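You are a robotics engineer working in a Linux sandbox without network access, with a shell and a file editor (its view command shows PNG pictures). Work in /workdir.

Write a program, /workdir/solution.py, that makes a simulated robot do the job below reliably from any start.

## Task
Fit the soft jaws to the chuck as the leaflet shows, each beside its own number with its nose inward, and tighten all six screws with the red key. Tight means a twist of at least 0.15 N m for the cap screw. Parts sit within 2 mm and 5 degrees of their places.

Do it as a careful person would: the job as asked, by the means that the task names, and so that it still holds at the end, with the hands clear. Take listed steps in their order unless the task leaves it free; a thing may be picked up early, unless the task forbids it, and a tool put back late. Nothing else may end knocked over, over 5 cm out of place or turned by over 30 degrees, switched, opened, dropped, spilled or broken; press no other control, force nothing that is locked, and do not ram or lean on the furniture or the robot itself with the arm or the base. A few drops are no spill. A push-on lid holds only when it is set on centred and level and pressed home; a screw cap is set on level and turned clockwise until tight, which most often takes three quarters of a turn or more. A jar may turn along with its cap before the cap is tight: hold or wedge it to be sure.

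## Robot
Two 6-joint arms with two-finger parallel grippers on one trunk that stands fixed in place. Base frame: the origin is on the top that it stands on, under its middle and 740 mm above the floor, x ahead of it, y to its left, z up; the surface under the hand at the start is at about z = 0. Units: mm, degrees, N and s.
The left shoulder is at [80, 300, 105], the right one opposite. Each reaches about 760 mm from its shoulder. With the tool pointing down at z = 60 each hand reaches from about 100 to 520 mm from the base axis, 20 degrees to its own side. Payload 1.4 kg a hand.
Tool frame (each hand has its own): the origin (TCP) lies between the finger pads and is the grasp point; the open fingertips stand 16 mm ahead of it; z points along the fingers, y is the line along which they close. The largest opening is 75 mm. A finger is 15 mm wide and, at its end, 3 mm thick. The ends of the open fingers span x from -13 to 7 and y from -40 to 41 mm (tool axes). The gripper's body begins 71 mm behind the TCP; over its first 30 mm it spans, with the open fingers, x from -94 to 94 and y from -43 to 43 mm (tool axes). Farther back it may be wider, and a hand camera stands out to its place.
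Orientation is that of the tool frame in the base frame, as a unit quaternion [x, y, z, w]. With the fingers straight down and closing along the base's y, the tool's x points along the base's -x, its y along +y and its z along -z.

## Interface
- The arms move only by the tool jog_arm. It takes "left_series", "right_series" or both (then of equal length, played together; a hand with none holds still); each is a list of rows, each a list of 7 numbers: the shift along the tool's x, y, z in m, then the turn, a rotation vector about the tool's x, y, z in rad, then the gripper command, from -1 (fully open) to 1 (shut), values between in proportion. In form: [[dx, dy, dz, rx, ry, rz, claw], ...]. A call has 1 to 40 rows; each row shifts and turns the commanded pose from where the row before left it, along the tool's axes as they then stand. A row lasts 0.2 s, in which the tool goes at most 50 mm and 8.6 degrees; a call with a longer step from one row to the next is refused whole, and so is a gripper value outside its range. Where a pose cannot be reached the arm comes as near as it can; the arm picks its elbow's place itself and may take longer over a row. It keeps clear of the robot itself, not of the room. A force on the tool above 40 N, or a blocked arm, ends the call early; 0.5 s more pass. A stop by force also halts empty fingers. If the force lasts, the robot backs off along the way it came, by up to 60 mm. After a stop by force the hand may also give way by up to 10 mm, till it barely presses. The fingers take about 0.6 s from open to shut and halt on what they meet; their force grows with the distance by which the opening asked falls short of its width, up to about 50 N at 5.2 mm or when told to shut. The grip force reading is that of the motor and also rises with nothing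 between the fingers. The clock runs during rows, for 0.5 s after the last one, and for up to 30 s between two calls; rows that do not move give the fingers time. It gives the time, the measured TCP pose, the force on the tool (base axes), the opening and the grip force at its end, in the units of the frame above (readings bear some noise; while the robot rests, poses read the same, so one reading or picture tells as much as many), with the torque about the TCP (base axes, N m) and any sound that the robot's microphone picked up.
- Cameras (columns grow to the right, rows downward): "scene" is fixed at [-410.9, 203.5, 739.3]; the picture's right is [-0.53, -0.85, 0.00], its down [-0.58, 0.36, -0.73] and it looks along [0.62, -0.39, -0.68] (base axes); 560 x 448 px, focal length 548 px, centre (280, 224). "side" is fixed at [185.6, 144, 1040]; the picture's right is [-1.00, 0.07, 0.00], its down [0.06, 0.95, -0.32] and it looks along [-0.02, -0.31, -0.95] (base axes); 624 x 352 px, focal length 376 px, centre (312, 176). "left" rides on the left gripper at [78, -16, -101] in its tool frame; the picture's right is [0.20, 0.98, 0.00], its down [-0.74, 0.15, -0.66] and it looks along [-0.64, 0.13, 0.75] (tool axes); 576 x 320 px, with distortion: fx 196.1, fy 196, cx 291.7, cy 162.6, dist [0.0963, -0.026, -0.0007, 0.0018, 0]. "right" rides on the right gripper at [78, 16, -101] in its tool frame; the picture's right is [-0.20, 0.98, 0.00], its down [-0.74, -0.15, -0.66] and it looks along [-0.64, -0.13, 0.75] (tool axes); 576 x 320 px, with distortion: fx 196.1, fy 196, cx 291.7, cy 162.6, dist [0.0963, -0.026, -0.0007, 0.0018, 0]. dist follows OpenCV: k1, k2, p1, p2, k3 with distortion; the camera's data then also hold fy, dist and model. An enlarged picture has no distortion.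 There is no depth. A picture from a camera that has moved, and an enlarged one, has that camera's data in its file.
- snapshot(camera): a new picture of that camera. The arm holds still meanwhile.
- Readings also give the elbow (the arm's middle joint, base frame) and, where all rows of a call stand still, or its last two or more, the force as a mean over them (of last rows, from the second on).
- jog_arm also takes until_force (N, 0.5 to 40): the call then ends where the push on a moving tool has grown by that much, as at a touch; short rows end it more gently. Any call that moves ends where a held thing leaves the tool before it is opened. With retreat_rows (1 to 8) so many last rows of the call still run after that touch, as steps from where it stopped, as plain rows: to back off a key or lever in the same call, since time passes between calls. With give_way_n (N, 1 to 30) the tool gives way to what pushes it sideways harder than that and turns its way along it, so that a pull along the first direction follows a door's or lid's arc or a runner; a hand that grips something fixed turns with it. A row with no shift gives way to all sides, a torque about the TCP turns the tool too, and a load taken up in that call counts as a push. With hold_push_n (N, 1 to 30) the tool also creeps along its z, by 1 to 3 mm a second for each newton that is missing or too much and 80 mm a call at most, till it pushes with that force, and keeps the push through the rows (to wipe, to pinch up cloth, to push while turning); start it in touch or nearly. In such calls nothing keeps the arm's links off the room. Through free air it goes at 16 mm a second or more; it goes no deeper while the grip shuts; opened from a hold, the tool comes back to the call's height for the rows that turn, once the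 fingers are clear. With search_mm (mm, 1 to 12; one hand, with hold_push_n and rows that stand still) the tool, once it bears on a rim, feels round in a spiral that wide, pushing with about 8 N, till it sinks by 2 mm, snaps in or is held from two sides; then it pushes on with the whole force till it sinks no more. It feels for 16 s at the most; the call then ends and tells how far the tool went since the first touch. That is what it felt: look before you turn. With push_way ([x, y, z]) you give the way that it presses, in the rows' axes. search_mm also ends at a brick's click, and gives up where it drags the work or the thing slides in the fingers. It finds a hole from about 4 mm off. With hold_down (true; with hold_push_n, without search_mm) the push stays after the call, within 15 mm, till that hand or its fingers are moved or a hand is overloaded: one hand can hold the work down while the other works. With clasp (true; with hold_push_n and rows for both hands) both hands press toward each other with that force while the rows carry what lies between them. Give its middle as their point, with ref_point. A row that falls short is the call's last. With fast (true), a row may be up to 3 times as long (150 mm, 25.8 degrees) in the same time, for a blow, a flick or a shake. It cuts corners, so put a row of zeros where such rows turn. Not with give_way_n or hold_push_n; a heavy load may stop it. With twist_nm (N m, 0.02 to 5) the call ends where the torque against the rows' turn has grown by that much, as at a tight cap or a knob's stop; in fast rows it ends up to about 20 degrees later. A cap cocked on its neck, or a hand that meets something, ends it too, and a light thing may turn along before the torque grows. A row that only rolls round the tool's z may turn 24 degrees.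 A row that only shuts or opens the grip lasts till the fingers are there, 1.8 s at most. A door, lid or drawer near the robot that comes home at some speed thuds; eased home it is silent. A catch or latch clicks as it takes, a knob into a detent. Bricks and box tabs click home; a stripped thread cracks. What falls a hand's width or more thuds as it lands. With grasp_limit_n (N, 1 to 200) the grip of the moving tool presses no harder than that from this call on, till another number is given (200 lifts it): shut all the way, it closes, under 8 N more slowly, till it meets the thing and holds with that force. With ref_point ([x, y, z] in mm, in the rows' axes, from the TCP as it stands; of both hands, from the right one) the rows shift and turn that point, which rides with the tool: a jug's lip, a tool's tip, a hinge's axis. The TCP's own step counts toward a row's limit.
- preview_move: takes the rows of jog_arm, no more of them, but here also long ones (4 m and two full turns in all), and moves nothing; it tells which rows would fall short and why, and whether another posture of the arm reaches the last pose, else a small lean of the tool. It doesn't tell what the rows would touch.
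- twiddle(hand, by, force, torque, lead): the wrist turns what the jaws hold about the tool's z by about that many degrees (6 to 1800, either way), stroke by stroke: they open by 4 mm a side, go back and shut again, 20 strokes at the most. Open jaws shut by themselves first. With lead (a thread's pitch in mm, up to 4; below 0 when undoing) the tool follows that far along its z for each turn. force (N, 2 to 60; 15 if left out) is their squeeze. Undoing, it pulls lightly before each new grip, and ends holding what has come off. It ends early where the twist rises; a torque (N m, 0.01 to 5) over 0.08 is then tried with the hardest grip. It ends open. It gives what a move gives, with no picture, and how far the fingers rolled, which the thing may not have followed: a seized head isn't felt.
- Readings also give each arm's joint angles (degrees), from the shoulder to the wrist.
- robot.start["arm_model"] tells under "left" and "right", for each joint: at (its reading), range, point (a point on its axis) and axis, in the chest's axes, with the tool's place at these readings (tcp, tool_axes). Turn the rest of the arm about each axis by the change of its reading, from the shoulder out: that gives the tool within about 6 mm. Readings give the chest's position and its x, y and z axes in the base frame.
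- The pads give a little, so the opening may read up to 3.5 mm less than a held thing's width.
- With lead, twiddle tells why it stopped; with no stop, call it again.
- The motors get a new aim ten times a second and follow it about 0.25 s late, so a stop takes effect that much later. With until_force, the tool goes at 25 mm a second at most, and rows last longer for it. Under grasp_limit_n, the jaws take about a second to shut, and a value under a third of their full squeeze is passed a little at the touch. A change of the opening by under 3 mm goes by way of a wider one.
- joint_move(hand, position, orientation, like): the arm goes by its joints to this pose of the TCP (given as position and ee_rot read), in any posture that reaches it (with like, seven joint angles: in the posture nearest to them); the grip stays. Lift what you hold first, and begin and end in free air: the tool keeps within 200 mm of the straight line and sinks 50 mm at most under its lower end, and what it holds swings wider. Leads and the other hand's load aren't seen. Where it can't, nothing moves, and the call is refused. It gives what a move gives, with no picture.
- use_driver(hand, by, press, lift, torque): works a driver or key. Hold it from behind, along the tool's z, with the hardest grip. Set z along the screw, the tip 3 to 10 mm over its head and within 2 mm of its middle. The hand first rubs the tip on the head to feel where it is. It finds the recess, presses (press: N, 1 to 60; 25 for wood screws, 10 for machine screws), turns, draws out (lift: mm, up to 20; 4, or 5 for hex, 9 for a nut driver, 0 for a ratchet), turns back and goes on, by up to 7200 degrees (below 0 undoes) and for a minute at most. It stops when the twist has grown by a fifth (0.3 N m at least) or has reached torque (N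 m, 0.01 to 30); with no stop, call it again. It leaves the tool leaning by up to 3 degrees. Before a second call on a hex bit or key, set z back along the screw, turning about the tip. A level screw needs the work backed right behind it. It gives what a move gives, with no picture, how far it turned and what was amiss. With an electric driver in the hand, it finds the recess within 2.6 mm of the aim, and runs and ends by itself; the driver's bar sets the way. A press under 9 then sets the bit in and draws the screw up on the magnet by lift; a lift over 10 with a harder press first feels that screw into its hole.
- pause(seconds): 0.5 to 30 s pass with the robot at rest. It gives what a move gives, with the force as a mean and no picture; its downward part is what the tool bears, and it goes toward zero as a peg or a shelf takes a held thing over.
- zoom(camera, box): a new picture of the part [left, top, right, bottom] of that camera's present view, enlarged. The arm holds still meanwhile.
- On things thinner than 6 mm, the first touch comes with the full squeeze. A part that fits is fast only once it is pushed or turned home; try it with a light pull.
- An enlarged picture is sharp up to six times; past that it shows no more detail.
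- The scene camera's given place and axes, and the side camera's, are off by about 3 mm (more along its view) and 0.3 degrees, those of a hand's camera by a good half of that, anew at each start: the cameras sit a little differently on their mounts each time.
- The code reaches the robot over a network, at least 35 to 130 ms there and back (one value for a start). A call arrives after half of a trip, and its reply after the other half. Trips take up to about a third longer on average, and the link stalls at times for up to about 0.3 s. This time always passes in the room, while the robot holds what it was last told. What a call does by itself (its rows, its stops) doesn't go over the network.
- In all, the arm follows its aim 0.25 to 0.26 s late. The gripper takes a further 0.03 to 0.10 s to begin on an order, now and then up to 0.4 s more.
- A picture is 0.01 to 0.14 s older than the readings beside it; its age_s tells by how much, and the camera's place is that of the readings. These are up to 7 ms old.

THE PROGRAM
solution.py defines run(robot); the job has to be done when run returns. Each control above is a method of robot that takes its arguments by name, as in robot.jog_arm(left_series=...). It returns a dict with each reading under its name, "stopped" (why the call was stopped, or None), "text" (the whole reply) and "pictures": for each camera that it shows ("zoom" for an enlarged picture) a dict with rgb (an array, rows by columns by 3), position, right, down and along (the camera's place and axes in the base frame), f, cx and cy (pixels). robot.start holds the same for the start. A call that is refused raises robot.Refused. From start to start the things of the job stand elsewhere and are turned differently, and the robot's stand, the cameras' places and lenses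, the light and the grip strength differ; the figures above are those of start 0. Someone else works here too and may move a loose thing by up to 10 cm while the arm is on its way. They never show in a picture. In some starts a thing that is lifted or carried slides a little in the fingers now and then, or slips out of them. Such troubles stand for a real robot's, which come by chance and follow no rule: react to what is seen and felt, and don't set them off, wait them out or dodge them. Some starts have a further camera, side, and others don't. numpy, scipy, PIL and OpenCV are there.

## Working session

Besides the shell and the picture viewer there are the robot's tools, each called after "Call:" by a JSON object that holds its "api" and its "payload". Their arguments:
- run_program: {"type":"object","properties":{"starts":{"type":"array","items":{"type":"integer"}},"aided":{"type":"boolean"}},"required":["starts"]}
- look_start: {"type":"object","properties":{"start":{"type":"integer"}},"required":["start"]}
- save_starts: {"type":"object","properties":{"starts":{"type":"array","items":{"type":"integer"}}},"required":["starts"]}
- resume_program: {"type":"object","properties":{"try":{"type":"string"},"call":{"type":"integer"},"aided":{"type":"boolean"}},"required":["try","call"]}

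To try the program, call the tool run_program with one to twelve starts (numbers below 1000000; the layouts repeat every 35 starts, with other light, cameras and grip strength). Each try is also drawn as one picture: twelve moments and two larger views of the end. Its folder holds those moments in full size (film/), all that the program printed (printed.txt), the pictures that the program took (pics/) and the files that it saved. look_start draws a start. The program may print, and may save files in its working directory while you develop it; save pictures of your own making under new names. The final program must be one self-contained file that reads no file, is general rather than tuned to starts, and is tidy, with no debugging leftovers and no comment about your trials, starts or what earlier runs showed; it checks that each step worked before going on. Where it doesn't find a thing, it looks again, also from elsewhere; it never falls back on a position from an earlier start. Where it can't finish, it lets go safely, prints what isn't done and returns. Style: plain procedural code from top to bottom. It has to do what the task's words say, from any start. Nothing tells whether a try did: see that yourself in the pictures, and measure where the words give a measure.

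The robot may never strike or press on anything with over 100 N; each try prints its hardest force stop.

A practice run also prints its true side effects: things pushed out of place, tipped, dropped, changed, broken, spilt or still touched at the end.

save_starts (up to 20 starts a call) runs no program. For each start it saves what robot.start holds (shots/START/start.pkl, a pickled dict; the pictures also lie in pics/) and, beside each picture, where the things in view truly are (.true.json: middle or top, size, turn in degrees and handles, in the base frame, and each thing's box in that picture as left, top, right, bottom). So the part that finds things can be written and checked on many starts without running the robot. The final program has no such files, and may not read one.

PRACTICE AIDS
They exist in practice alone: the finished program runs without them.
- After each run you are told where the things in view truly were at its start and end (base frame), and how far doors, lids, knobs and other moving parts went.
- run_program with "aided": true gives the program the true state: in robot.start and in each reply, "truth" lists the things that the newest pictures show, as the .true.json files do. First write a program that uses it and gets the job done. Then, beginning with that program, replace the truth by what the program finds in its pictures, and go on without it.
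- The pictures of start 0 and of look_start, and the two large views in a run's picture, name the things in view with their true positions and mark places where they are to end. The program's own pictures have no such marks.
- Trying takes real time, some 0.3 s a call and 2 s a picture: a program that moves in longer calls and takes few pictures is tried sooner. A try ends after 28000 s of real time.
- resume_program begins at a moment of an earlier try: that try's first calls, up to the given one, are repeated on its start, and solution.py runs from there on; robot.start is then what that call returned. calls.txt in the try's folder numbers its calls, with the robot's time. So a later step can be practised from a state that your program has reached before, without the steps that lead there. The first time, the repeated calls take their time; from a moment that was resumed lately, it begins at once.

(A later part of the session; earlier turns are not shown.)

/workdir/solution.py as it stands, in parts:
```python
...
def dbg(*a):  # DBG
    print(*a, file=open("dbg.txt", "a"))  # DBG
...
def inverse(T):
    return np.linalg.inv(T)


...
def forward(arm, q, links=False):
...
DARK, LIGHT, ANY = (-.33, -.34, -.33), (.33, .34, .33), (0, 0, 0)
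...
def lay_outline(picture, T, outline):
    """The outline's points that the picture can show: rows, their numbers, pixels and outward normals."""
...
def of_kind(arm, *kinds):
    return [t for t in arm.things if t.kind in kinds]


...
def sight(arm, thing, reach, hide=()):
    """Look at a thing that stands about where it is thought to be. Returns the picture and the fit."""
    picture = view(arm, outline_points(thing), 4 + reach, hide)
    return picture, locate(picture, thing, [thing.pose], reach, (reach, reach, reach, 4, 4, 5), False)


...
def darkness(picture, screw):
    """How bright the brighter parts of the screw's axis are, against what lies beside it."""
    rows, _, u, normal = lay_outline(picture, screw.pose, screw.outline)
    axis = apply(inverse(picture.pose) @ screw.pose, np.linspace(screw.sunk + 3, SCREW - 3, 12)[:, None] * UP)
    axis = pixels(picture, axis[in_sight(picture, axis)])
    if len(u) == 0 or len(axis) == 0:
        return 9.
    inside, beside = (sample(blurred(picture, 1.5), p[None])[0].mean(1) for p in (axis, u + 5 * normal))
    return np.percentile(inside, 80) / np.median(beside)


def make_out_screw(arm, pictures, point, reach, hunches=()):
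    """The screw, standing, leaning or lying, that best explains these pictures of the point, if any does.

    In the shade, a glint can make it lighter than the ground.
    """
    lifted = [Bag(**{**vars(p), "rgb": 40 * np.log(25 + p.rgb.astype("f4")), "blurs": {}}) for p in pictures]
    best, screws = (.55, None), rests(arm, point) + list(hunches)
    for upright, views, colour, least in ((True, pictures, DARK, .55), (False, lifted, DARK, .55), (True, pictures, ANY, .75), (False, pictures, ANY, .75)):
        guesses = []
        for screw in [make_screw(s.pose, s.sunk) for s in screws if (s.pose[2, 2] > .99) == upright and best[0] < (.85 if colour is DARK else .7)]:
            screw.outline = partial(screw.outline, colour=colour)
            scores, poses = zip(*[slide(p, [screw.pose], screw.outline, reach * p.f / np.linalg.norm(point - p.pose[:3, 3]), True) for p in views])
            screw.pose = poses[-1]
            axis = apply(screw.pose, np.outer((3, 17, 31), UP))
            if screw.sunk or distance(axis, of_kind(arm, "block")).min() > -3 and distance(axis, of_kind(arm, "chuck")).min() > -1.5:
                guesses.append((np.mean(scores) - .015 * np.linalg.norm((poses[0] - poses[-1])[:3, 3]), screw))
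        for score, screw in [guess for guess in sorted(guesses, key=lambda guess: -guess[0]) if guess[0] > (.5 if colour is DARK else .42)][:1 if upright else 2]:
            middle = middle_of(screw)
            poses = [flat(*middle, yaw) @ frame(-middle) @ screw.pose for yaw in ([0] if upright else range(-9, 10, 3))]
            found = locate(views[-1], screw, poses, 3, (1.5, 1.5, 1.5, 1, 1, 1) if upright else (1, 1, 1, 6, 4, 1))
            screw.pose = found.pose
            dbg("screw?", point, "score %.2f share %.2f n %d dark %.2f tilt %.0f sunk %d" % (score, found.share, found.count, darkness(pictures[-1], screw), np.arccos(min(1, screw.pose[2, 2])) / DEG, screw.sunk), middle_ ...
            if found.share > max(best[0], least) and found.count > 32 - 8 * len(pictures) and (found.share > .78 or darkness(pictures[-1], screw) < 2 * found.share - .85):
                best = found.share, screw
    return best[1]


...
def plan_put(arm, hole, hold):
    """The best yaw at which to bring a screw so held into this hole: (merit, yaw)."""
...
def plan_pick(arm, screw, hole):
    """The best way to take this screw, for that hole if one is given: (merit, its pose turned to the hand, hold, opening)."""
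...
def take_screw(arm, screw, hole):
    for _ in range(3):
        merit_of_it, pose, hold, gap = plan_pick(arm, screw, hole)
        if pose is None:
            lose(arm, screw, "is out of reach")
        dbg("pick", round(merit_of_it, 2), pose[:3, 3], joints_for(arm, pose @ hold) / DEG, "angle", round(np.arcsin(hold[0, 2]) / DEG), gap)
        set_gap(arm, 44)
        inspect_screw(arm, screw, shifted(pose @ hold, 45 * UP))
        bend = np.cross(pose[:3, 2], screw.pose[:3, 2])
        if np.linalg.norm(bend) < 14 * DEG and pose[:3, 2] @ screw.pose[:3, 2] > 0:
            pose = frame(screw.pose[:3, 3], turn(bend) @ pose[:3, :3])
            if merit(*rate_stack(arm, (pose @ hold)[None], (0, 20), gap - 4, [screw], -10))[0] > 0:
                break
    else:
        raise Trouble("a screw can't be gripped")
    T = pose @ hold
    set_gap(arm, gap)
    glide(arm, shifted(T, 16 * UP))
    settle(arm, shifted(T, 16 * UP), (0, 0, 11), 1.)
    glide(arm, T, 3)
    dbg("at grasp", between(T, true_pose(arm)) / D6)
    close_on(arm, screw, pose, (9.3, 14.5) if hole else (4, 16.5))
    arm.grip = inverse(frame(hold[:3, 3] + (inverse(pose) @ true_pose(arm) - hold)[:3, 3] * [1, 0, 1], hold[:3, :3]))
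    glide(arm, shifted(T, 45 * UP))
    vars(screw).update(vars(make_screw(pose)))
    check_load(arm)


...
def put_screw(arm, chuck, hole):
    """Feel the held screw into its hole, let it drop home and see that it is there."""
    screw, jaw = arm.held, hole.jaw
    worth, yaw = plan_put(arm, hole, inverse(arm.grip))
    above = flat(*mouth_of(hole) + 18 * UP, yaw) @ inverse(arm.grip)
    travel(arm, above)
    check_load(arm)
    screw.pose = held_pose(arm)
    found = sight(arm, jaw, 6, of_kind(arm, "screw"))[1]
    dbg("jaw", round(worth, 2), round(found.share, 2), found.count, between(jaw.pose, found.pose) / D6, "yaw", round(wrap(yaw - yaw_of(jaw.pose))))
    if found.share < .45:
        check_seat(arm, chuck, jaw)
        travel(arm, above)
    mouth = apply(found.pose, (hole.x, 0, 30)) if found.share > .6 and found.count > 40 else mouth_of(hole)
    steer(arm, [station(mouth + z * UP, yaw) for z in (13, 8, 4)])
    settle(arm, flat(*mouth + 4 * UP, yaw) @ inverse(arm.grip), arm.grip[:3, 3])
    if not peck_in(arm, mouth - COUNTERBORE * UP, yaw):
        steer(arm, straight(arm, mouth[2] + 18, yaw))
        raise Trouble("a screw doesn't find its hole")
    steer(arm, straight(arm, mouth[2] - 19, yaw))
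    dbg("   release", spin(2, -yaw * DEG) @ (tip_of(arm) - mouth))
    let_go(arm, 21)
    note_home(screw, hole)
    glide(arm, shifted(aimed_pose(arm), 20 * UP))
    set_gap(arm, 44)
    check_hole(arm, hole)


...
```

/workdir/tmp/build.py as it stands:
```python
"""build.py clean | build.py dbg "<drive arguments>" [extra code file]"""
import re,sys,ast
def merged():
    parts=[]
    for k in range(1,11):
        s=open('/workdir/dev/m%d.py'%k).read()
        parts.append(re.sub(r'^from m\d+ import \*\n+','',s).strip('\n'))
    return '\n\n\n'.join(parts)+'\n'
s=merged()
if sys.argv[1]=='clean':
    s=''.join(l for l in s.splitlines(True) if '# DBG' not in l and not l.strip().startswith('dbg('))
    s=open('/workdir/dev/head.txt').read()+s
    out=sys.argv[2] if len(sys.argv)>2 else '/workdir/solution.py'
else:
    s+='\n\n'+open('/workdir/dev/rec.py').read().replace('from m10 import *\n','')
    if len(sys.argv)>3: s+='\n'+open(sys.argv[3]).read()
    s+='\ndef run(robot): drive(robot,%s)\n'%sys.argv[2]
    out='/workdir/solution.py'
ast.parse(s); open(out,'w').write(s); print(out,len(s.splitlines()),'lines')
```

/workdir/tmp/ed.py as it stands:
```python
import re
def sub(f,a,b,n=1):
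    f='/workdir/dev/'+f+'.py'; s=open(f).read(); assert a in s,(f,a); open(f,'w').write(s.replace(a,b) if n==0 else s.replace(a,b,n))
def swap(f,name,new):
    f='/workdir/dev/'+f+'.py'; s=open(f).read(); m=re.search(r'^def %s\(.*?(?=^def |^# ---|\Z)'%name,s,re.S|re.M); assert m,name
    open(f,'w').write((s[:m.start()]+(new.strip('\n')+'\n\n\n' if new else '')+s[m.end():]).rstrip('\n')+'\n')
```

Call:
{"api": "resume_program", "payload": {"try": "068_start111", "call": 412}}

```text
start 111: the program ran to its end; ended at 611 s after 56 calls; force stops 0; side effects: none; picture: runs/069_start111/film.png
truly, at the start (base frame, mm): soft jaw middle [250.0, 51.0, 15.0], turned -139.0 degrees; soft jaw middle [125.0, 11.0, 15.0], turned 70.0 degrees; soft jaw middle [297.0, 6.0, 15.0], turned 25.0 degrees; cap screw middle [417.0, -325.0, 24.0], turned 45.0 degrees; cap screw middle [449.0, -357.0, 24.0], turned 45.0 degrees; cap screw middle [365.0, -411.0, 18.0], turned -127.0 degrees; cap screw middle [448.0, -118.0, 18.0], turned 123.0 degrees; cap screw middle [555.0, -243.0, 18.0], turned 139.0 degrees; cap screw middle [587.0, -219.0, 18.0], turned 70.0 degrees; g clamp middle [198.0, 453.0, 13.0], turned -60.0 degrees; t-handle hex key middle [615.0, -403.0, 65.0], turned -45.0 degrees; chuck leaflet middle [466.0, 88.0, 133.0], turned -37.0 degrees
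truly, at the end (base frame, mm): soft jaw middle [347.0, -147.0, 77.0], turned 45.0 degrees; soft jaw middle [269.0, -168.0, 77.0], turned 165.0 degrees; soft jaw middle [326.0, -225.0, 77.0], turned -75.0 degrees; cap screw middle [249.0, -163.0, 81.0], turned 123.0 degrees; cap screw middle [332.0, -246.0, 81.0], turned 50.0 degrees; cap screw middle [363.0, -132.0, 81.0], turned -60.0 degrees; cap screw middle [344.0, -151.0, 81.0], turned 141.0 degrees; cap screw middle [326.0, -221.0, 81.0], turned 87.0 degrees; cap screw middle [274.0, -169.0, 81.0], turned 63.0 degrees; g clamp middle [198.0, 453.0, 13.0], turned -60.0 degrees; chuck leaflet middle [466.0, 88.0, 133.0], turned -37.0 degrees; duct tape middle [-120.0, 785.0, 24.0], turned -45.0 degrees; t-handle hex key middle [615.0, -403.0, 65.0], turned -45.0 degrees
Not done: 0 jaws aren't fitted, 0 screws aren't in and 6 aren't tight.
```

```bash
cd /workdir/tmp; cp -r ../dev dev_070; python build.py clean; cd ..; head -30 solution.py; grep -n "dbg\|DBG\|open(\|pickle\|truth\|print(" solution.py; grep -n "#" solution.py | cut -c1-170; grep -n "DBG" dev/m*.py | cut -c1-190; python -c "import pyflakes" 2>&1; python -c "
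import importlib.util,sys
s=importlib.util.spec_from_file_location('s','solution.py'); m=importlib.util.module_from_spec(s); s.loader.exec_module(m); print('ok')"; rm -rf __pycache__
```

```text
/workdir/solution.py 2309 lines
"""Fit the three soft jaws to the chuck, put in their six screws and tighten them with the red key.

Things are found by fitting their outlines to enlarged pictures of the hand cameras. The arm is first
calibrated on the chuck; the last millimetres of each fit are found by touch. Units: mm and degrees.
"""
import cv2
import numpy as np
from functools import partial
from itertools import product
from types import SimpleNamespace as Bag
from scipy.optimize import least_squares
from scipy.spatial.transform import Rotation

# ---------------------------------------------------------------- geometry

DEG = np.pi / 180
UP = np.array([0., 0., 1.])
DOWNWARD = np.diag([-1., 1., -1.])


def turn(vector):
    return cv2.Rodrigues(np.asarray(vector, float))[0]


def turn_of(R):
    return Rotation.from_matrix(R).as_rotvec()


def spin(axis, angle):
    """Rotation matrices about a coordinate axis (0, 1, 2), for any array of angles in radians."""
2265:        print("Trying again:", trouble)
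2289:            print("Trying again:", trouble)
2296:        print("Done: three jaws are fitted, six screws are tight and the key is back in its holder.")
2298:        print("Not done: the key isn't back in its holder.")
2300:        print("Not done: %d jaws aren't fitted, %d screws aren't in and %d aren't tight." % (3 - jaws, 6 - screws, 6 - tight))
14:# ---------------------------------------------------------------- geometry
98:# ---------------------------------------------------------------- the arm
288:# ---------------------------------------------------------------- fitting outlines to pictures
289:# An outline is an array with a row per edge point: place, tangent, outward direction, the colour
290:# weights by which the inside exceeds the outside (zeros: any contrast), and the normal of its face.
534:# ---------------------------------------------------------------- the things of the job
535:# Each thing has an outline for the cameras and solids (frame, half sides, corner radius) for the planner.
700:# ---------------------------------------------------------------- calibration
701:# The joints read a few degrees off. Sightings of one fixed thing from many sides tell by how much.
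730:# ---------------------------------------------------------------- keeping clear
867:# ---------------------------------------------------------------- moving
969:# ---------------------------------------------------------------- looking round
1398:# ---------------------------------------------------------------- holding things
1503:# ---------------------------------------------------------------- the key
1765:# ---------------------------------------------------------------- the jaws
1965:# ---------------------------------------------------------------- the screws
2193:# ---------------------------------------------------------------- the job
dev/m1.py:14:def dbg(*a):  # DBG
dev/m1.py:15:    print(*a, file=open("dbg.txt", "a"))  # DBG
dev/m1.py:16:D6 = np.array([1, 1, 1, DEG, DEG, DEG])  # DBG
dev/m1.py:237:        if "out of reach" in reading["text"]: dbg("SHORT", [l for l in reading["text"].split("\n") if "out of reach" in l])  # DBG
dev/m9.py:101:        above = tip_of(arm)  # DBG
Traceback (most recent call last):
  File "<string>", line 1, in <module>
    import pyflakes
ModuleNotFoundError: No module named 'pyflakes'
ok
```

```bash
cd /workdir/tmp; cat > z2.py <<'EOF'
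import ast,builtins,symtable,sys
src=open('/workdir/solution.py').read()
t=symtable.symtable(src,'s','exec')
top={s.get_name() for s in t.get_symbols() if s.is_assigned() or s.is_imported() or s.is_namespace()}
used=set()
def walk(tb):
    for s in tb.get_symbols():
        if s.is_global() and s.is_referenced():
            used.add(s.get_name())
            if s.get_name() not in top and not hasattr(builtins,s.get_name()): print('undefined',tb.get_name(),s.get_name())
    for c in tb.get_children(): walk(c)
walk(t)
print('unused top',sorted(top-used))
tree=ast.parse(src)
for f in tree.body:
    if isinstance(f,ast.FunctionDef):
        st={n.id for n in ast.walk(f) if isinstance(n,ast.Name) and isinstance(n.ctx,ast.Store)}|{a.arg for a in f.args.args}
        ld={n.id for n in ast.walk(f) if isinstance(n,ast.Name) and isinstance(n.ctx,ast.Load)}
        if st-ld-{'_'}: print('unused local',f.name,st-ld-{'_'})
names=[f.name for f in tree.body if isinstance(f,ast.FunctionDef)]
print('dups',{n for n in names if names.count(n)>1}, 'longest',max(map(len,src.splitlines())))
EOF
python z2.py
```

```text
unused top ['LIGHT', 'run']
unused local arm_beads {'T'}
unused local darkness {'rows'}
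unused local make_out_screw {'score'}
unused local take_key {'picture'}
unused local seat_jaw {'picture'}
unused local take_screw {'merit_of_it'}
unused local put_screw {'worth'}
dups set() longest 218
```

```bash
cd /workdir/dev; grep -n "LIGHT" m*.py; grep -n "def arm_beads" -A12 m4.py; grep -n "picture" m7.py | head -20; sed -n '/^def seat_jaw/,/^def /p' m8.py; sed -n '/^def take_key/,/^def /p' m7.py; awk 'length>170 {print FILENAME":"FNR": "length}' ../solution.py
```

```text
m2.py:7:DARK, LIGHT, ANY = (-.33, -.34, -.33), (.33, .34, .33), (0, 0, 0)
44:def arm_beads(arm, q):
45-    """Balls along the links behind it, in the room."""
46-    T, shoulder, elbow, hinge, wrist, _ = forward(arm, q, True)
47-    places = [wrist, hinge] + [hinge + (elbow - hinge) * k / 4 for k in range(1, 5)] + [(elbow + shoulder) / 2]
48-    return np.stack(places, -2), np.array([42, 45, 40, 40, 40, 48, 45])
49-
50-
51-def arm_as_thing(arm):
52-    T, shoulder, elbow, hinge, wrist, _ = forward(arm, arm.q + arm.bias, True)
53-    hand = (T @ frame((0, 0, -90)), np.array([100., 65, 108]), 0.)
54-    return Bag(kind="arm", pose=np.eye(4), berth=28, solids=[rod(shoulder, elbow, 45), rod(elbow, hinge, 45), rod(hinge, wrist, 45), hand])
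55-
56-
40:    """Measure how the key lies in the hand, in pictures of its handle and its tip. Returns the latter.
69:    picture, found = sight(arm, key, 16)
182:    picture = check_key(arm)
184:        cover_thing(picture, thing, 1.)
185:    found = locate(picture, hole.jaw, [hole.jaw.pose], 7, (4, 4, 4, 1.5, 1.5, 2), False)
def seat_jaw(arm, chuck):
    """Lower the held jaw on to its tongue, and see that it sits."""
    jaw = arm.held
    travel(arm, shifted(seat_of(chuck, jaw.number), 25 * UP) @ inverse(arm.grip))
    check_load(arm)
    jaw.pose = held_pose(arm)
    picture, found = sight(arm, chuck, 5, of_kind(arm, "jaw"))
    dbg("chuck", round(found.share, 2), found.count, between(chuck.pose, found.pose) / D6)
    seat = seat_of(found if found.share > .6 and found.count > 50 else chuck, jaw.number)
    place, yaw = seat[:3, 3], yaw_of(seat)
    steer(arm, [station(place + z * UP, yaw) for z in (20, 14, 9)])
    settle(arm, flat(*place + 8 * UP, yaw) @ inverse(arm.grip), arm.grip[:3, 3])
    steer(arm, [station(place + z * UP, yaw, push) for z, push in ((6, 0), (4, 0), (2, 0), (0, 1), (0, 4), (0, 7), (0, 7))])
    dbg("   down", between(seat, held_pose(arm)) / D6)
    for k in range(4):
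        phase = 30 * np.arange(12 * k + 1, 12 * k + 13)
        steer(arm, [station(place + polar((1.5 + k) * np.sin(a * DEG), yaw + a / 2.6), yaw + (1 + k) * np.sin(1.5 * a * DEG), 8) for a in phase])
        dbg("   rubbed", between(seat, held_pose(arm)) / D6)
        if tip_of(arm)[2] < place[2] + 1.2:
            break
    steer(arm, [station(tip_of(arm), yaw, 1)])
    let_go(arm, 42)
    glide(arm, shifted(aimed_pose(arm), 35 * UP))
    check_seat(arm, chuck, jaw)


def plan_jaw(right, chuck, jaw, failures):
def take_key(arm, key):
    """Hold the key deep between the fingers, along its handle, and draw it out."""
    yaw, tilt = grid((0, -8, 8, -16, 16), np.arange(WORK_TILT, 76, 5))
    holds, turns = key_hold(tilt), frame(R=spin(2, yaw * DEG))
    merits = merit(*rate_stack(arm, key.pose @ turns @ holds, (0, 25, 55), 44, [key]), (12, 10)) - tilt / 60 - np.abs(yaw) / 40
    best = np.argmax(merits)
    if merits[best] < -5:
        raise Trouble("the key is out of reach")
    set_gap(arm, 44)
    travel(arm, shifted(key.pose @ turns[best] @ holds[best] @ frame((0, 0, -50)), 25 * UP))
    picture, found = sight(arm, key, 16)
    dbg("key hover", yaw[best], tilt[best], found.share, found.count, between(key.pose, found.pose) / D6, found.doubt)
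    if found.share < .55:
        lose(arm, key, "isn't where it was seen")
    key.pose, key.home = (flat(*apply(found.pose, z * UP) - z * UP, yaw_of(found.pose)) @ turns[best] for z in (90, 40))
    key.outline, key.astray = make_key(key.pose).outline, False
    T = key.pose @ holds[best]
    glide(arm, shifted(T, 8 * UP) @ frame((0, 0, -30)))
    heed(arm, .6)
    glide(arm, T, 5)
    close_on(arm, key, key.pose, (14, 21))
    glide(arm, shifted(T, 55 * UP), 5)
    check_key(arm)


def swivel_key(arm, tilt):
../solution.py:465: 218
../solution.py:1336: 171
../solution.py:1614: 173
```

```bash
cd /workdir/tmp; cat > z3.py <<'EOF'
from ed import *
sub('m2','DARK, LIGHT, ANY = (-.33, -.34, -.33), (.33, .34, .33), (0, 0, 0)','DARK, ANY = (-.33, -.34, -.33), (0, 0, 0)')
sub('m4','''    T, shoulder, elbow, hinge, wrist, _ = forward(arm, q, True)
    places''','''    _, shoulder, elbow, hinge, wrist, _ = forward(arm, q, True)
    places''')
sub('m5','    rows, _, u, normal = lay_outline(picture, screw.pose, screw.outline)','    _, _, u, normal = lay_outline(picture, screw.pose, screw.outline)')
sub('m5','        for score, screw in [guess for guess in sorted(guesses, key=lambda guess: -guess[0]) if guess[0] > (.5 if colour is DARK else .42)][:1 if upright else 2]:',
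'''        guesses = [screw for score, screw in sorted(guesses, key=lambda guess: -guess[0]) if score > (.5 if colour is DARK else .42)]
        for screw in guesses[:1 if upright else 2]:''')
sub('m5','"score %.2f share %.2f n %d dark %.2f tilt %.0f sunk %d" % (score, found.share','"share %.2f n %d dark %.2f tilt %.0f sunk %d" % (found.share')
sub('m7','    picture, found = sight(arm, key, 16)','    found = sight(arm, key, 16)[1]')
sub('m8','    picture, found = sight(arm, chuck, 5, of_kind(arm, "jaw"))','    found = sight(arm, chuck, 5, of_kind(arm, "jaw"))[1]')
sub('m9','        merit_of_it, pose, hold, gap = plan_pick(arm, screw, hole)','        pose, hold, gap = plan_pick(arm, screw, hole)[1:]')
sub('m9','dbg("pick", round(merit_of_it, 2), ','dbg("pick", ')
sub('m9','    worth, yaw = plan_put(arm, hole, inverse(arm.grip))','    yaw = plan_put(arm, hole, inverse(arm.grip))[1]')
sub('m9','dbg("jaw", round(worth, 2), ','dbg("jaw", ')
EOF
python z3.py; python build.py clean; python z2.py; awk 'length>160 {print FNR": "$0}' ../solution.py; sed -n 455,470p ../solution.py
```

```text
/workdir/solution.py 2310 lines
unused top ['run']
dups set() longest 218
465:     finger = np.array([[6, 0, 17], [6, 3, 17], [-6, 0, 17], [-6, 3, 17], [7, 0, -50], [7, 23, -50], [-60, 0, -27], [-60, 16, -27], [-97, 0, -42], [-97, 23, -42], [-97, 23, -55], [-97, 0, -55]], float) + [0, gap / 2, 0]
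1337:             if found.share > max(best[0], least) and found.count > 32 - 8 * len(pictures) and (found.share > .78 or darkness(pictures[-1], screw) < 2 * found.share - .85):
1615:         steer(arm, straight(arm, mouth[2] + 5, yaw) + [station(spot + z * UP, yaw, push) for z, push in ((5, 0), (5, 0), (3, 0), (1, 1), (0, 4), (-1, 8), (-2, 8), (-2, 8))])
1813:     found = make_out_jaw(view(arm, box_about(middle_of(jaw), 50, -15, 15), 4), jaw, [flat(*planned[:3, 3], yaw) @ frame(R=planned[:3, :3]) for yaw in (0, -10, 10)], 25)
        if score[k] > best[0]:
            middle = apply(T, rows[:, :3].mean(0))
            target = project(picture, middle) + shifts[k]
            moved = eye + rays(picture, target) * np.linalg.norm(middle - eye) if level is None else at_height(picture, target, middle[2])
            best = score[k], shifted(T, moved - middle)
    return best


def hand_shapes(gap):
    """Convex pieces of the hand, in the tool's frame."""
    finger = np.array([[6, 0, 17], [6, 3, 17], [-6, 0, 17], [-6, 3, 17], [7, 0, -50], [7, 23, -50], [-60, 0, -27], [-60, 16, -27], [-97, 0, -42], [-97, 23, -42], [-97, 23, -55], [-97, 0, -55]], float) + [0, gap / 2, 0]
    wide = max(43, gap / 2 + 24)
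    return [finger, finger * [1, -1, 1], np.c_[tuple(grid([-97, 8], [-wide, wide], [-76, -50]))]]


def cover(picture, points, margin=0, height=OPAQUE):
```

```bash
cd /workdir/tmp; cat > z4.py <<'EOF'
from ed import *
sub('m2','''[7, 23, -50], [-60, 0, -27]''','''[7, 23, -50],
                       [-60, 0, -27]''')
sub('m5','''            if found.share > max(best[0], least) and found.count > 32 - 8 * len(pictures) and (found.share > .78 or darkness(pictures[-1], screw) < 2 * found.share - .85):
                best = found.share, screw''','''            if found.share > max(best[0], least) and found.count > 32 - 8 * len(pictures):
                if found.share > .78 or darkness(pictures[-1], screw) < 2 * found.share - .85:
                    best = found.share, screw''')
EOF
python z4.py; python build.py clean; python z2.py; rm -rf dev_070; cp -r ../dev dev_070; cp ../solution.py clean_070.py
```

```text
/workdir/solution.py 2312 lines
unused top ['run']
dups set() longest 173
```

Call:
{"api": "run_program", "payload": {"starts": [101,116,126,142,144,146,147,153,155,157,160,164]}}

```text
start 101: the program ran to its end; ended at 754 s after 592 calls; force stops 0; side effects: none; picture: runs/070_start101/film.png
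truly, at the start (base frame, mm): soft jaw middle [87.0, -102.0, 15.0], turned -16.0 degrees; soft jaw middle [205.0, -37.0, 15.0], turned 28.0 degrees; soft jaw middle [291.0, 88.0, 15.0], turned 90.0 degrees; cap screw middle [435.0, -238.0, 18.0], turned -76.0 degrees; cap screw middle [484.0, -322.0, 24.0], turned 45.0 degrees; cap screw middle [440.0, -396.0, 18.0], turned 141.0 degrees; cap screw middle [524.0, -145.0, 18.0], turned 52.0 degrees; cap screw middle [556.0, -266.0, 18.0], turned -177.0 degrees; cap screw middle [594.0, -403.0, 18.0], turned 94.0 degrees; g clamp middle [233.0, 488.0, 13.0], turned -60.0 degrees; t-handle hex key middle [651.0, -368.0, 65.0], turned -45.0 degrees; chuck leaflet middle [554.0, 83.0, 133.0], turned -37.0 degrees
truly, at the end (base frame, mm): soft jaw middle [382.0, -112.0, 77.0], turned 45.0 degrees; soft jaw middle [305.0, -133.0, 77.0], turned 165.0 degrees; soft jaw middle [362.0, -190.0, 77.0], turned -75.0 degrees; cap screw middle [380.0, -115.0, 81.0], turned -45.0 degrees; cap screw middle [480.0, -28.0, 18.0], turned -39.0 degrees; cap screw middle [398.0, -97.0, 81.0], turned -153.0 degrees; cap screw middle [361.0, -186.0, 81.0], turned 123.0 degrees; cap screw middle [368.0, -211.0, 81.0], turned -129.0 degrees; cap screw middle [284.0, -127.0, 81.0], turned 107.0 degrees; g clamp middle [233.0, 488.0, 13.0], turned -60.0 degrees
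Trying again: the screw slipped from the fingers
Trying again: the screw isn't where it was seen
Trying again: the screw isn't where it was seen
Trying again: the screw isn't where it was seen
Trying again: the screw isn't where it was seen
Trying again: the screw is out of reach
Trying again: the screw isn't where it was seen
Trying again: the screw isn't where it was seen
Trying again: the screw isn't where it was seen
Trying again: the screw isn't where it was seen
Trying again: the screw isn't where it was seen
Trying again: the screw isn't where it was seen
Trying again: the screw isn't where it was seen
Not done: 0 jaws aren't fitted, 1 screws aren't in and 6 aren't tight.

start 116: the program ran to its end; ended at 1226 s after 1080 calls; force stops 0; side effects: none; picture: runs/070_start116/film.png
truly, at the start (base frame, mm): soft jaw middle [92.0, 101.0, 15.0], turned 137.0 degrees; soft jaw middle [-73.0, 142.0, 15.0], turned -127.0 degrees; soft jaw middle [106.0, -39.0, 15.0], turned 31.0 degrees; cap screw middle [267.0, -266.0, 18.0], turned 113.0 degrees; cap screw middle [333.0, -386.0, 18.0], turned 1.0 degrees; cap screw middle [382.0, -219.0, 24.0], turned 45.0 degrees; cap screw middle [414.0, -251.0, 24.0], turned 45.0 degrees; cap screw middle [445.0, -283.0, 24.0], turned 45.0 degrees; t-handle hex key middle [544.0, -332.0, 65.0], turned -45.0 degrees; chuck leaflet middle [431.0, 55.0, 133.0], turned -41.0 degrees; g clamp middle [127.0, 523.0, 13.0], turned -60.0 degrees
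truly, at the end (base frame, mm): soft jaw middle [277.0, -77.0, 77.0], turned 45.0 degrees; soft jaw middle [199.0, -98.0, 77.0], turned 165.0 degrees; soft jaw middle [256.0, -155.0, 77.0], turned -75.0 degrees; cap screw middle [262.0, -175.0, 81.0], turned 110.0 degrees; cap screw middle [178.0, -92.0, 81.0], turned 152.0 degrees; cap screw middle [203.0, -99.0, 81.0], turned 148.0 degrees; cap screw middle [292.0, -62.0, 81.0], turned 63.0 degrees; cap screw middle [274.0, -80.0, 81.0], turned 89.0 degrees; cap screw middle [255.0, -150.0, 81.0], turned 49.0 degrees; g clamp middle [127.0, 523.0, 13.0], turned -60.0 degrees; duct tape middle [-191.0, 856.0, 24.0], turned -45.0 degrees
Trying again: the screw slipped from the fingers
Trying again: the screw slipped from the fingers
Trying again: the screw slipped from the fingers
Trying again: a screw doesn't find its hole
Trying again: the key slipped from the fingers
Trying again: the key isn't found
Trying again: the key isn't found
Trying again: the key isn't found
Trying again: the key isn't found
Trying again: the key isn't found
Trying again: the key isn't found
Trying again: the key isn't found
Trying again: the key isn't found
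Trying again: the key isn't found
Trying again: the key isn't found
Trying again: the key isn't found
Not done: 0 jaws aren't fitted, 0 screws aren't in and 6 aren't tight.

start 126: the program ran to its end; ended at 2304 s after 1410 calls; force stops 0; side effects: none; picture: runs/070_start126/film.png
truly, at the start (base frame, mm): soft jaw middle [308.0, -128.0, 15.0], turned 21.0 degrees; soft jaw middle [348.0, -23.0, 15.0], turned 174.0 degrees; soft jaw middle [251.0, -187.0, 15.0], turned 7.0 degrees; cap screw middle [215.0, -525.0, 24.0], turned 0.0 degrees; cap screw middle [182.0, -602.0, 16.0], turned 159.0 degrees; cap screw middle [60.0, -677.0, 18.0], turned 160.0 degrees; cap screw middle [332.0, -490.0, 18.0], turned -13.0 degrees; cap screw middle [330.0, -566.0, 18.0], turned -104.0 degrees; cap screw middle [374.0, -613.0, 18.0], turned 139.0 degrees; t-handle hex key middle [300.0, -720.0, 65.0], turned -90.0 degrees; g clamp middle [610.0, 180.0, 13.0], turned -105.0 degrees; chuck leaflet middle [532.0, -371.0, 133.0], turned -81.0 degrees; duct tape middle [620.0, 640.0, 24.0], turned -90.0 degrees
truly, at the end (base frame, mm): soft jaw middle [291.0, -350.0, 77.0], turned 0.0 degrees; soft jaw middle [221.0, -310.0, 77.0], turned 120.0 degrees; soft jaw middle [222.0, -390.0, 77.0], turned -120.0 degrees; cap screw middle [224.0, -386.0, 76.0], turned 165.0 degrees; cap screw middle [313.0, -350.0, 76.0], turned -119.0 degrees; cap screw middle [211.0, -409.0, 76.0], turned -92.0 degrees; cap screw middle [211.0, -291.0, 76.0], turned -127.0 degrees; cap screw middle [224.0, -314.0, 76.0], turned 113.0 degrees; t-handle hex key middle [300.0, -719.0, 65.0], turned -90.0 degrees
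Trying again: the jaw wasn't caught
Trying again: the key slid in the fingers
Done: three jaws are fitted, six screws are tight and the key is back in its holder.

start 142: the program ran to its end; ended at 1846 s after 1031 calls; force stops 0; side effects: none; picture: runs/070_start142/film.png
truly, at the start (base frame, mm): soft jaw middle [113.0, -122.0, 15.0], turned -170.0 degrees; soft jaw middle [164.0, 98.0, 15.0], turned -71.0 degrees; soft jaw middle [247.0, 16.0, 15.0], turned -9.0 degrees; cap screw middle [270.0, -305.0, 18.0], turned -90.0 degrees; cap screw middle [319.0, -371.0, 18.0], turned 50.0 degrees; cap screw middle [493.0, -481.0, 18.0], turned -123.0 degrees; cap screw middle [505.0, -187.0, 18.0], turned -116.0 degrees; cap screw middle [553.0, -235.0, 18.0], turned 90.0 degrees; cap screw middle [640.0, -278.0, 18.0], turned 175.0 degrees; t-handle hex key middle [651.0, -368.0, 65.0], turned -45.0 degrees; g clamp middle [233.0, 488.0, 13.0], turned -60.0 degrees; chuck leaflet middle [571.0, 9.0, 133.0], turned -32.0 degrees
truly, at the end (base frame, mm): soft jaw middle [383.0, -112.0, 77.0], turned 45.0 degrees; soft jaw middle [305.0, -133.0, 77.0], turned 165.0 degrees; soft jaw middle [362.0, -190.0, 77.0], turned -75.0 degrees; cap screw middle [368.0, -211.0, 76.0], turned -90.0 degrees; cap screw middle [361.0, -186.0, 76.0], turned 106.0 degrees; cap screw middle [380.0, -115.0, 76.0], turned -59.0 degrees; cap screw middle [398.0, -97.0, 76.0], turned -132.0 degrees; cap screw middle [284.0, -127.0, 76.0], turned 63.0 degrees; cap screw middle [309.0, -134.0, 76.0], turned 143.0 degrees; g clamp middle [233.0, 488.0, 13.0], turned -60.0 degrees; duct tape middle [-85.0, 820.0, 24.0], turned -45.0 degrees
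Done: three jaws are fitted, six screws are tight and the key is back in its holder.

start 144: the program ran to its end; ended at 1997 s after 1119 calls; force stops 0; side effects: none; picture: runs/070_start144/film.png
truly, at the start (base frame, mm): soft jaw middle [133.0, -139.0, 15.0], turned -101.0 degrees; soft jaw middle [119.0, 37.0, 15.0], turned 76.0 degrees; soft jaw middle [239.0, 41.0, 15.0], turned 52.0 degrees; cap screw middle [398.0, -318.0, 18.0], turned -177.0 degrees; cap screw middle [404.0, -410.0, 18.0], turned 57.0 degrees; cap screw middle [463.0, -470.0, 18.0], turned 3.0 degrees; cap screw middle [427.0, -255.0, 18.0], turned -76.0 degrees; cap screw middle [629.0, -197.0, 18.0], turned -127.0 degrees; cap screw middle [637.0, -247.0, 18.0], turned -20.0 degrees; chuck leaflet middle [500.0, 80.0, 133.0], turned -30.0 degrees; t-handle hex key middle [651.0, -368.0, 65.0], turned -45.0 degrees; g clamp middle [233.0, 488.0, 13.0], turned -60.0 degrees
truly, at the end (base frame, mm): soft jaw middle [383.0, -112.0, 77.0], turned 45.0 degrees; soft jaw middle [305.0, -133.0, 77.0], turned 165.0 degrees; soft jaw middle [362.0, -190.0, 77.0], turned -75.0 degrees; g clamp middle [233.0, 488.0, 13.0], turned -60.0 degrees; duct tape middle [-85.0, 820.0, 24.0], turned -45.0 degrees
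Trying again: the jaw isn't where it was seen
Trying again: the key can't be brought there
Done: three jaws are fitted, six screws are tight and the key is back in its holder.

start 146: the program ran to its end; ended at 1982 s after 1126 calls; force stops 0; side effects: none; picture: runs/070_start146/film.png
truly, at the start (base frame, mm): soft jaw middle [250.0, 51.0, 15.0], turned -139.0 degrees; soft jaw middle [125.0, 11.0, 15.0], turned 70.0 degrees; soft jaw middle [297.0, 6.0, 15.0], turned 25.0 degrees; cap screw middle [417.0, -325.0, 24.0], turned 45.0 degrees; cap screw middle [449.0, -357.0, 24.0], turned 45.0 degrees; cap screw middle [365.0, -411.0, 18.0], turned -127.0 degrees; cap screw middle [448.0, -118.0, 18.0], turned 123.0 degrees; cap screw middle [555.0, -243.0, 18.0], turned 139.0 degrees; cap screw middle [587.0, -219.0, 18.0], turned 70.0 degrees; g clamp middle [198.0, 453.0, 13.0], turned -60.0 degrees; t-handle hex key middle [615.0, -403.0, 65.0], turned -45.0 degrees; chuck leaflet middle [466.0, 88.0, 133.0], turned -37.0 degrees
truly, at the end (base frame, mm): soft jaw middle [347.0, -147.0, 77.0], turned 45.0 degrees; soft jaw middle [270.0, -168.0, 77.0], turned 165.0 degrees; soft jaw middle [327.0, -225.0, 77.0], turned -75.0 degrees; g clamp middle [198.0, 453.0, 13.0], turned -60.0 degrees
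Trying again: the screw slipped from the fingers
Done: three jaws are fitted, six screws are tight and the key is back in its holder.

start 147: the program ran to its end; ended at 1984 s after 1138 calls; force stops 0; side effects: none; picture: runs/070_start147/film.png
truly, at the start (base frame, mm): soft jaw middle [188.0, -41.0, 15.0], turned 38.0 degrees; soft jaw middle [159.0, 83.0, 15.0], turned 39.0 degrees; soft jaw middle [386.0, -51.0, 15.0], turned -148.0 degrees; cap screw middle [329.0, -321.0, 18.0], turned -9.0 degrees; cap screw middle [493.0, -416.0, 18.0], turned -20.0 degrees; cap screw middle [605.0, -445.0, 18.0], turned -79.0 degrees; cap screw middle [484.0, -286.0, 24.0], turned -101.0 degrees; cap screw middle [604.0, -204.0, 18.0], turned 73.0 degrees; cap screw middle [650.0, -411.0, 18.0], turned 93.0 degrees; g clamp middle [304.0, 417.0, 13.0], turned -60.0 degrees; chuck leaflet middle [552.0, 65.0, 133.0], turned -53.0 degrees
truly, at the end (base frame, mm): soft jaw middle [453.0, -183.0, 77.0], turned 45.0 degrees; soft jaw middle [376.0, -203.0, 77.0], turned 165.0 degrees; soft jaw middle [433.0, -261.0, 77.0], turned -75.0 degrees; cap screw middle [450.0, -186.0, 76.0], turned 11.0 degrees; cap screw middle [469.0, -168.0, 76.0], turned -8.0 degrees; cap screw middle [432.0, -256.0, 76.0], turned -123.0 degrees; cap screw middle [380.0, -205.0, 76.0], turned -55.0 degrees; cap screw middle [438.0, -281.0, 76.0], turned -58.0 degrees; cap screw middle [355.0, -198.0, 76.0], turned 73.0 degrees; g clamp middle [304.0, 417.0, 13.0], turned -60.0 degrees
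Done: three jaws are fitted, six screws are tight and the key is back in its holder.

start 153: the program ran to its end; ended at 2225 s after 1293 calls; force stops 0; side effects: none; picture: runs/070_start153/film.png
truly, at the start (base frame, mm): soft jaw middle [134.0, -144.0, 15.0], turned 92.0 degrees; soft jaw middle [57.0, 103.0, 15.0], turned -45.0 degrees; soft jaw middle [193.0, -55.0, 15.0], turned 132.0 degrees; cap screw middle [380.0, -334.0, 18.0], turned 55.0 degrees; cap screw middle [484.0, -322.0, 24.0], turned 45.0 degrees; cap screw middle [374.0, -432.0, 18.0], turned -35.0 degrees; cap screw middle [509.0, -218.0, 18.0], turned 173.0 degrees; cap screw middle [520.0, -286.0, 24.0], turned 45.0 degrees; cap screw middle [607.0, -300.0, 18.0], turned -110.0 degrees; g clamp middle [233.0, 488.0, 13.0], turned -60.0 degrees; t-handle hex key middle [651.0, -368.0, 65.0], turned -45.0 degrees; chuck leaflet middle [603.0, 11.0, 133.0], turned -39.0 degrees
truly, at the end (base frame, mm): soft jaw middle [383.0, -112.0, 77.0], turned 45.0 degrees; soft jaw middle [305.0, -133.0, 77.0], turned 165.0 degrees; soft jaw middle [362.0, -190.0, 77.0], turned -75.0 degrees; cap screw middle [361.0, -186.0, 76.0], turned 119.0 degrees; cap screw middle [368.0, -211.0, 76.0], turned 45.0 degrees; cap screw middle [309.0, -134.0, 76.0], turned 24.0 degrees; cap screw middle [380.0, -115.0, 76.0], turned 167.0 degrees; cap screw middle [398.0, -97.0, 76.0], turned 71.0 degrees; cap screw middle [284.0, -127.0, 76.0], turned -76.0 degrees; g clamp middle [233.0, 488.0, 13.0], turned -60.0 degrees; duct tape middle [-85.0, 820.0, 24.0], turned -45.0 degrees
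Trying again: the jaw slipped from the fingers
Trying again: the screw slipped from the fingers
Trying again: the screw slipped from the fingers
Trying again: a screw doesn't find its hole
Trying again: a screw doesn't find its hole
Trying again: a screw doesn't find its hole
Trying again: the screw is out of reach
Done: three jaws are fitted, six screws are tight and the key is back in its holder.

start 155: the program ran to its end; ended at 1924 s after 1039 calls; force stops 0; side effects: none; picture: runs/070_start155/film.png
truly, at the start (base frame, mm): soft jaw middle [102.0, 15.0, 15.0], turned 50.0 degrees; soft jaw middle [184.0, 144.0, 15.0], turned 17.0 degrees; soft jaw middle [308.0, 26.0, 15.0], turned -165.0 degrees; cap screw middle [435.0, -317.0, 18.0], turned 81.0 degrees; cap screw middle [382.0, -326.0, 18.0], turned 131.0 degrees; cap screw middle [583.0, -423.0, 18.0], turned -132.0 degrees; cap screw middle [488.0, -255.0, 24.0], turned 45.0 degrees; cap screw middle [536.0, -164.0, 18.0], turned -15.0 degrees; cap screw middle [552.0, -318.0, 24.0], turned 45.0 degrees; t-handle hex key middle [651.0, -368.0, 65.0], turned -45.0 degrees; g clamp middle [233.0, 488.0, 13.0], turned -60.0 degrees; chuck leaflet middle [605.0, 18.0, 133.0], turned -45.0 degrees
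truly, at the end (base frame, mm): soft jaw middle [383.0, -112.0, 77.0], turned 45.0 degrees; soft jaw middle [305.0, -133.0, 77.0], turned 165.0 degrees; soft jaw middle [362.0, -190.0, 77.0], turned -75.0 degrees; cap screw middle [309.0, -134.0, 76.0], turned 40.0 degrees; cap screw middle [368.0, -211.0, 76.0], turned 102.0 degrees; cap screw middle [284.0, -127.0, 76.0], turned -160.0 degrees; cap screw middle [380.0, -115.0, 76.0], turned 68.0 degrees; cap screw middle [361.0, -186.0, 76.0], turned 48.0 degrees; g clamp middle [233.0, 488.0, 13.0], turned -60.0 degrees
Done: three jaws are fitted, six screws are tight and the key is back in its holder.

start 157: the program ran to its end; ended at 2457 s after 1509 calls; force stops 0; side effects: none; picture: runs/070_start157/film.png
truly, at the start (base frame, mm): soft jaw middle [207.0, -78.0, 15.0], turned 132.0 degrees; soft jaw middle [285.0, 86.0, 15.0], turned 147.0 degrees; soft jaw middle [307.0, -42.0, 15.0], turned 17.0 degrees; cap screw middle [303.0, -419.0, 18.0], turned -73.0 degrees; cap screw middle [514.0, -472.0, 18.0], turned -63.0 degrees; cap screw middle [559.0, -515.0, 18.0], turned 93.0 degrees; cap screw middle [454.0, -311.0, 24.0], turned 154.0 degrees; cap screw middle [578.0, -369.0, 18.0], turned -98.0 degrees; cap screw middle [591.0, -460.0, 18.0], turned -67.0 degrees; g clamp middle [269.0, 382.0, 13.0], turned -60.0 degrees; chuck leaflet middle [597.0, -40.0, 133.0], turned -52.0 degrees
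truly, at the end (base frame, mm): soft jaw middle [418.0, -218.0, 77.0], turned 45.0 degrees; soft jaw middle [340.0, -239.0, 77.0], turned 165.0 degrees; soft jaw middle [397.0, -296.0, 77.0], turned -75.0 degrees; cap screw middle [415.0, -221.0, 76.0], turned -50.0 degrees; cap screw middle [433.0, -203.0, 76.0], turned -63.0 degrees; cap screw middle [403.0, -317.0, 76.0], turned 16.0 degrees; cap screw middle [320.0, -233.0, 76.0], turned -26.0 degrees; cap screw middle [345.0, -240.0, 76.0], turned -115.0 degrees; cap screw middle [396.0, -292.0, 76.0], turned -98.0 degrees; duct tape middle [-49.0, 714.0, 24.0], turned -45.0 degrees; g clamp middle [269.0, 382.0, 13.0], turned -60.0 degrees; electric motor middle [-217.0, 846.0, 56.0], turned -65.0 degrees
Trying again: the jaw slipped from the fingers
Trying again: the jaw slipped from the fingers
Trying again: the jaw slipped from the fingers
Trying again: the jaw slipped from the fingers
Trying again: the jaw slipped from the fingers
Trying again: the screw isn't where it was seen
Done: three jaws are fitted, six screws are tight and the key is back in its holder.

start 160: the program ran to its end; ended at 2163 s after 1268 calls; force stops 0; side effects: none; picture: runs/070_start160/film.png
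truly, at the start (base frame, mm): soft jaw middle [171.0, 4.0, 15.0], turned -68.0 degrees; soft jaw middle [247.0, 158.0, 15.0], turned 177.0 degrees; soft jaw middle [283.0, 5.0, 15.0], turned 131.0 degrees; cap screw middle [488.0, -255.0, 18.0], turned 125.0 degrees; cap screw middle [347.0, -413.0, 18.0], turned 109.0 degrees; cap screw middle [467.0, -412.0, 18.0], turned -103.0 degrees; cap screw middle [550.0, -207.0, 18.0], turned 113.0 degrees; cap screw middle [571.0, -291.0, 18.0], turned 76.0 degrees; cap screw middle [595.0, -416.0, 18.0], turned 32.0 degrees; g clamp middle [269.0, 453.0, 13.0], turned -60.0 degrees; t-handle hex key middle [686.0, -403.0, 65.0], turned -45.0 degrees; chuck leaflet middle [572.0, -31.0, 133.0], turned -43.0 degrees
truly, at the end (base frame, mm): soft jaw middle [418.0, -147.0, 77.0], turned 45.0 degrees; soft jaw middle [340.0, -168.0, 77.0], turned 165.0 degrees; soft jaw middle [397.0, -225.0, 77.0], turned -75.0 degrees; cap screw middle [415.0, -151.0, 76.0], turned 153.0 degrees; cap screw middle [433.0, -132.0, 76.0], turned 179.0 degrees; cap screw middle [403.0, -246.0, 76.0], turned -106.0 degrees; cap screw middle [396.0, -221.0, 76.0], turned 11.0 degrees; cap screw middle [320.0, -163.0, 76.0], turned 60.0 degrees; cap screw middle [345.0, -169.0, 76.0], turned -13.0 degrees; duct tape middle [-49.0, 785.0, 24.0], turned -45.0 degrees; g clamp middle [269.0, 453.0, 13.0], turned -60.0 degrees
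Trying again: the jaw slipped from the fingers
Trying again: the jaw isn't where it was seen
Trying again: the key slid in the fingers
Done: three jaws are fitted, six screws are tight and the key is back in its holder.

start 164: the program ran to its end; ended at 1884 s after 1002 calls; force stops 0; side effects: none; picture: runs/070_start164/film.png
truly, at the start (base frame, mm): soft jaw middle [341.0, 163.0, 15.0], turned 109.0 degrees; soft jaw middle [101.0, -39.0, 15.0], turned -154.0 degrees; soft jaw middle [159.0, -104.0, 15.0], turned 34.0 degrees; cap screw middle [418.0, -298.0, 18.0], turned -10.0 degrees; cap screw middle [453.0, -337.0, 18.0], turned 79.0 degrees; cap screw middle [468.0, -462.0, 18.0], turned -52.0 degrees; cap screw middle [491.0, -218.0, 18.0], turned -76.0 degrees; cap screw middle [540.0, -261.0, 18.0], turned -127.0 degrees; cap screw middle [604.0, -169.0, 18.0], turned -85.0 degrees; t-handle hex key middle [651.0, -368.0, 65.0], turned -45.0 degrees; g clamp middle [233.0, 488.0, 13.0], turned -60.0 degrees; chuck leaflet middle [613.0, 37.0, 133.0], turned -39.0 degrees
truly, at the end (base frame, mm): soft jaw middle [383.0, -112.0, 77.0], turned 45.0 degrees; soft jaw middle [305.0, -133.0, 77.0], turned 165.0 degrees; soft jaw middle [362.0, -190.0, 77.0], turned -75.0 degrees; cap screw middle [380.0, -115.0, 76.0], turned 9.0 degrees; cap screw middle [361.0, -186.0, 76.0], turned 71.0 degrees; cap screw middle [398.0, -97.0, 76.0], turned 6.0 degrees; cap screw middle [368.0, -211.0, 76.0], turned -157.0 degrees; cap screw middle [309.0, -134.0, 76.0], turned -157.0 degrees; cap screw middle [284.0, -127.0, 76.0], turned -109.0 degrees; g clamp middle [233.0, 488.0, 13.0], turned -60.0 degrees; duct tape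 middle [-85.0, 820.0, 24.0], turned -45.0 degrees
Done: three jaws are fitted, six screws are tight and the key is back in its holder.
```

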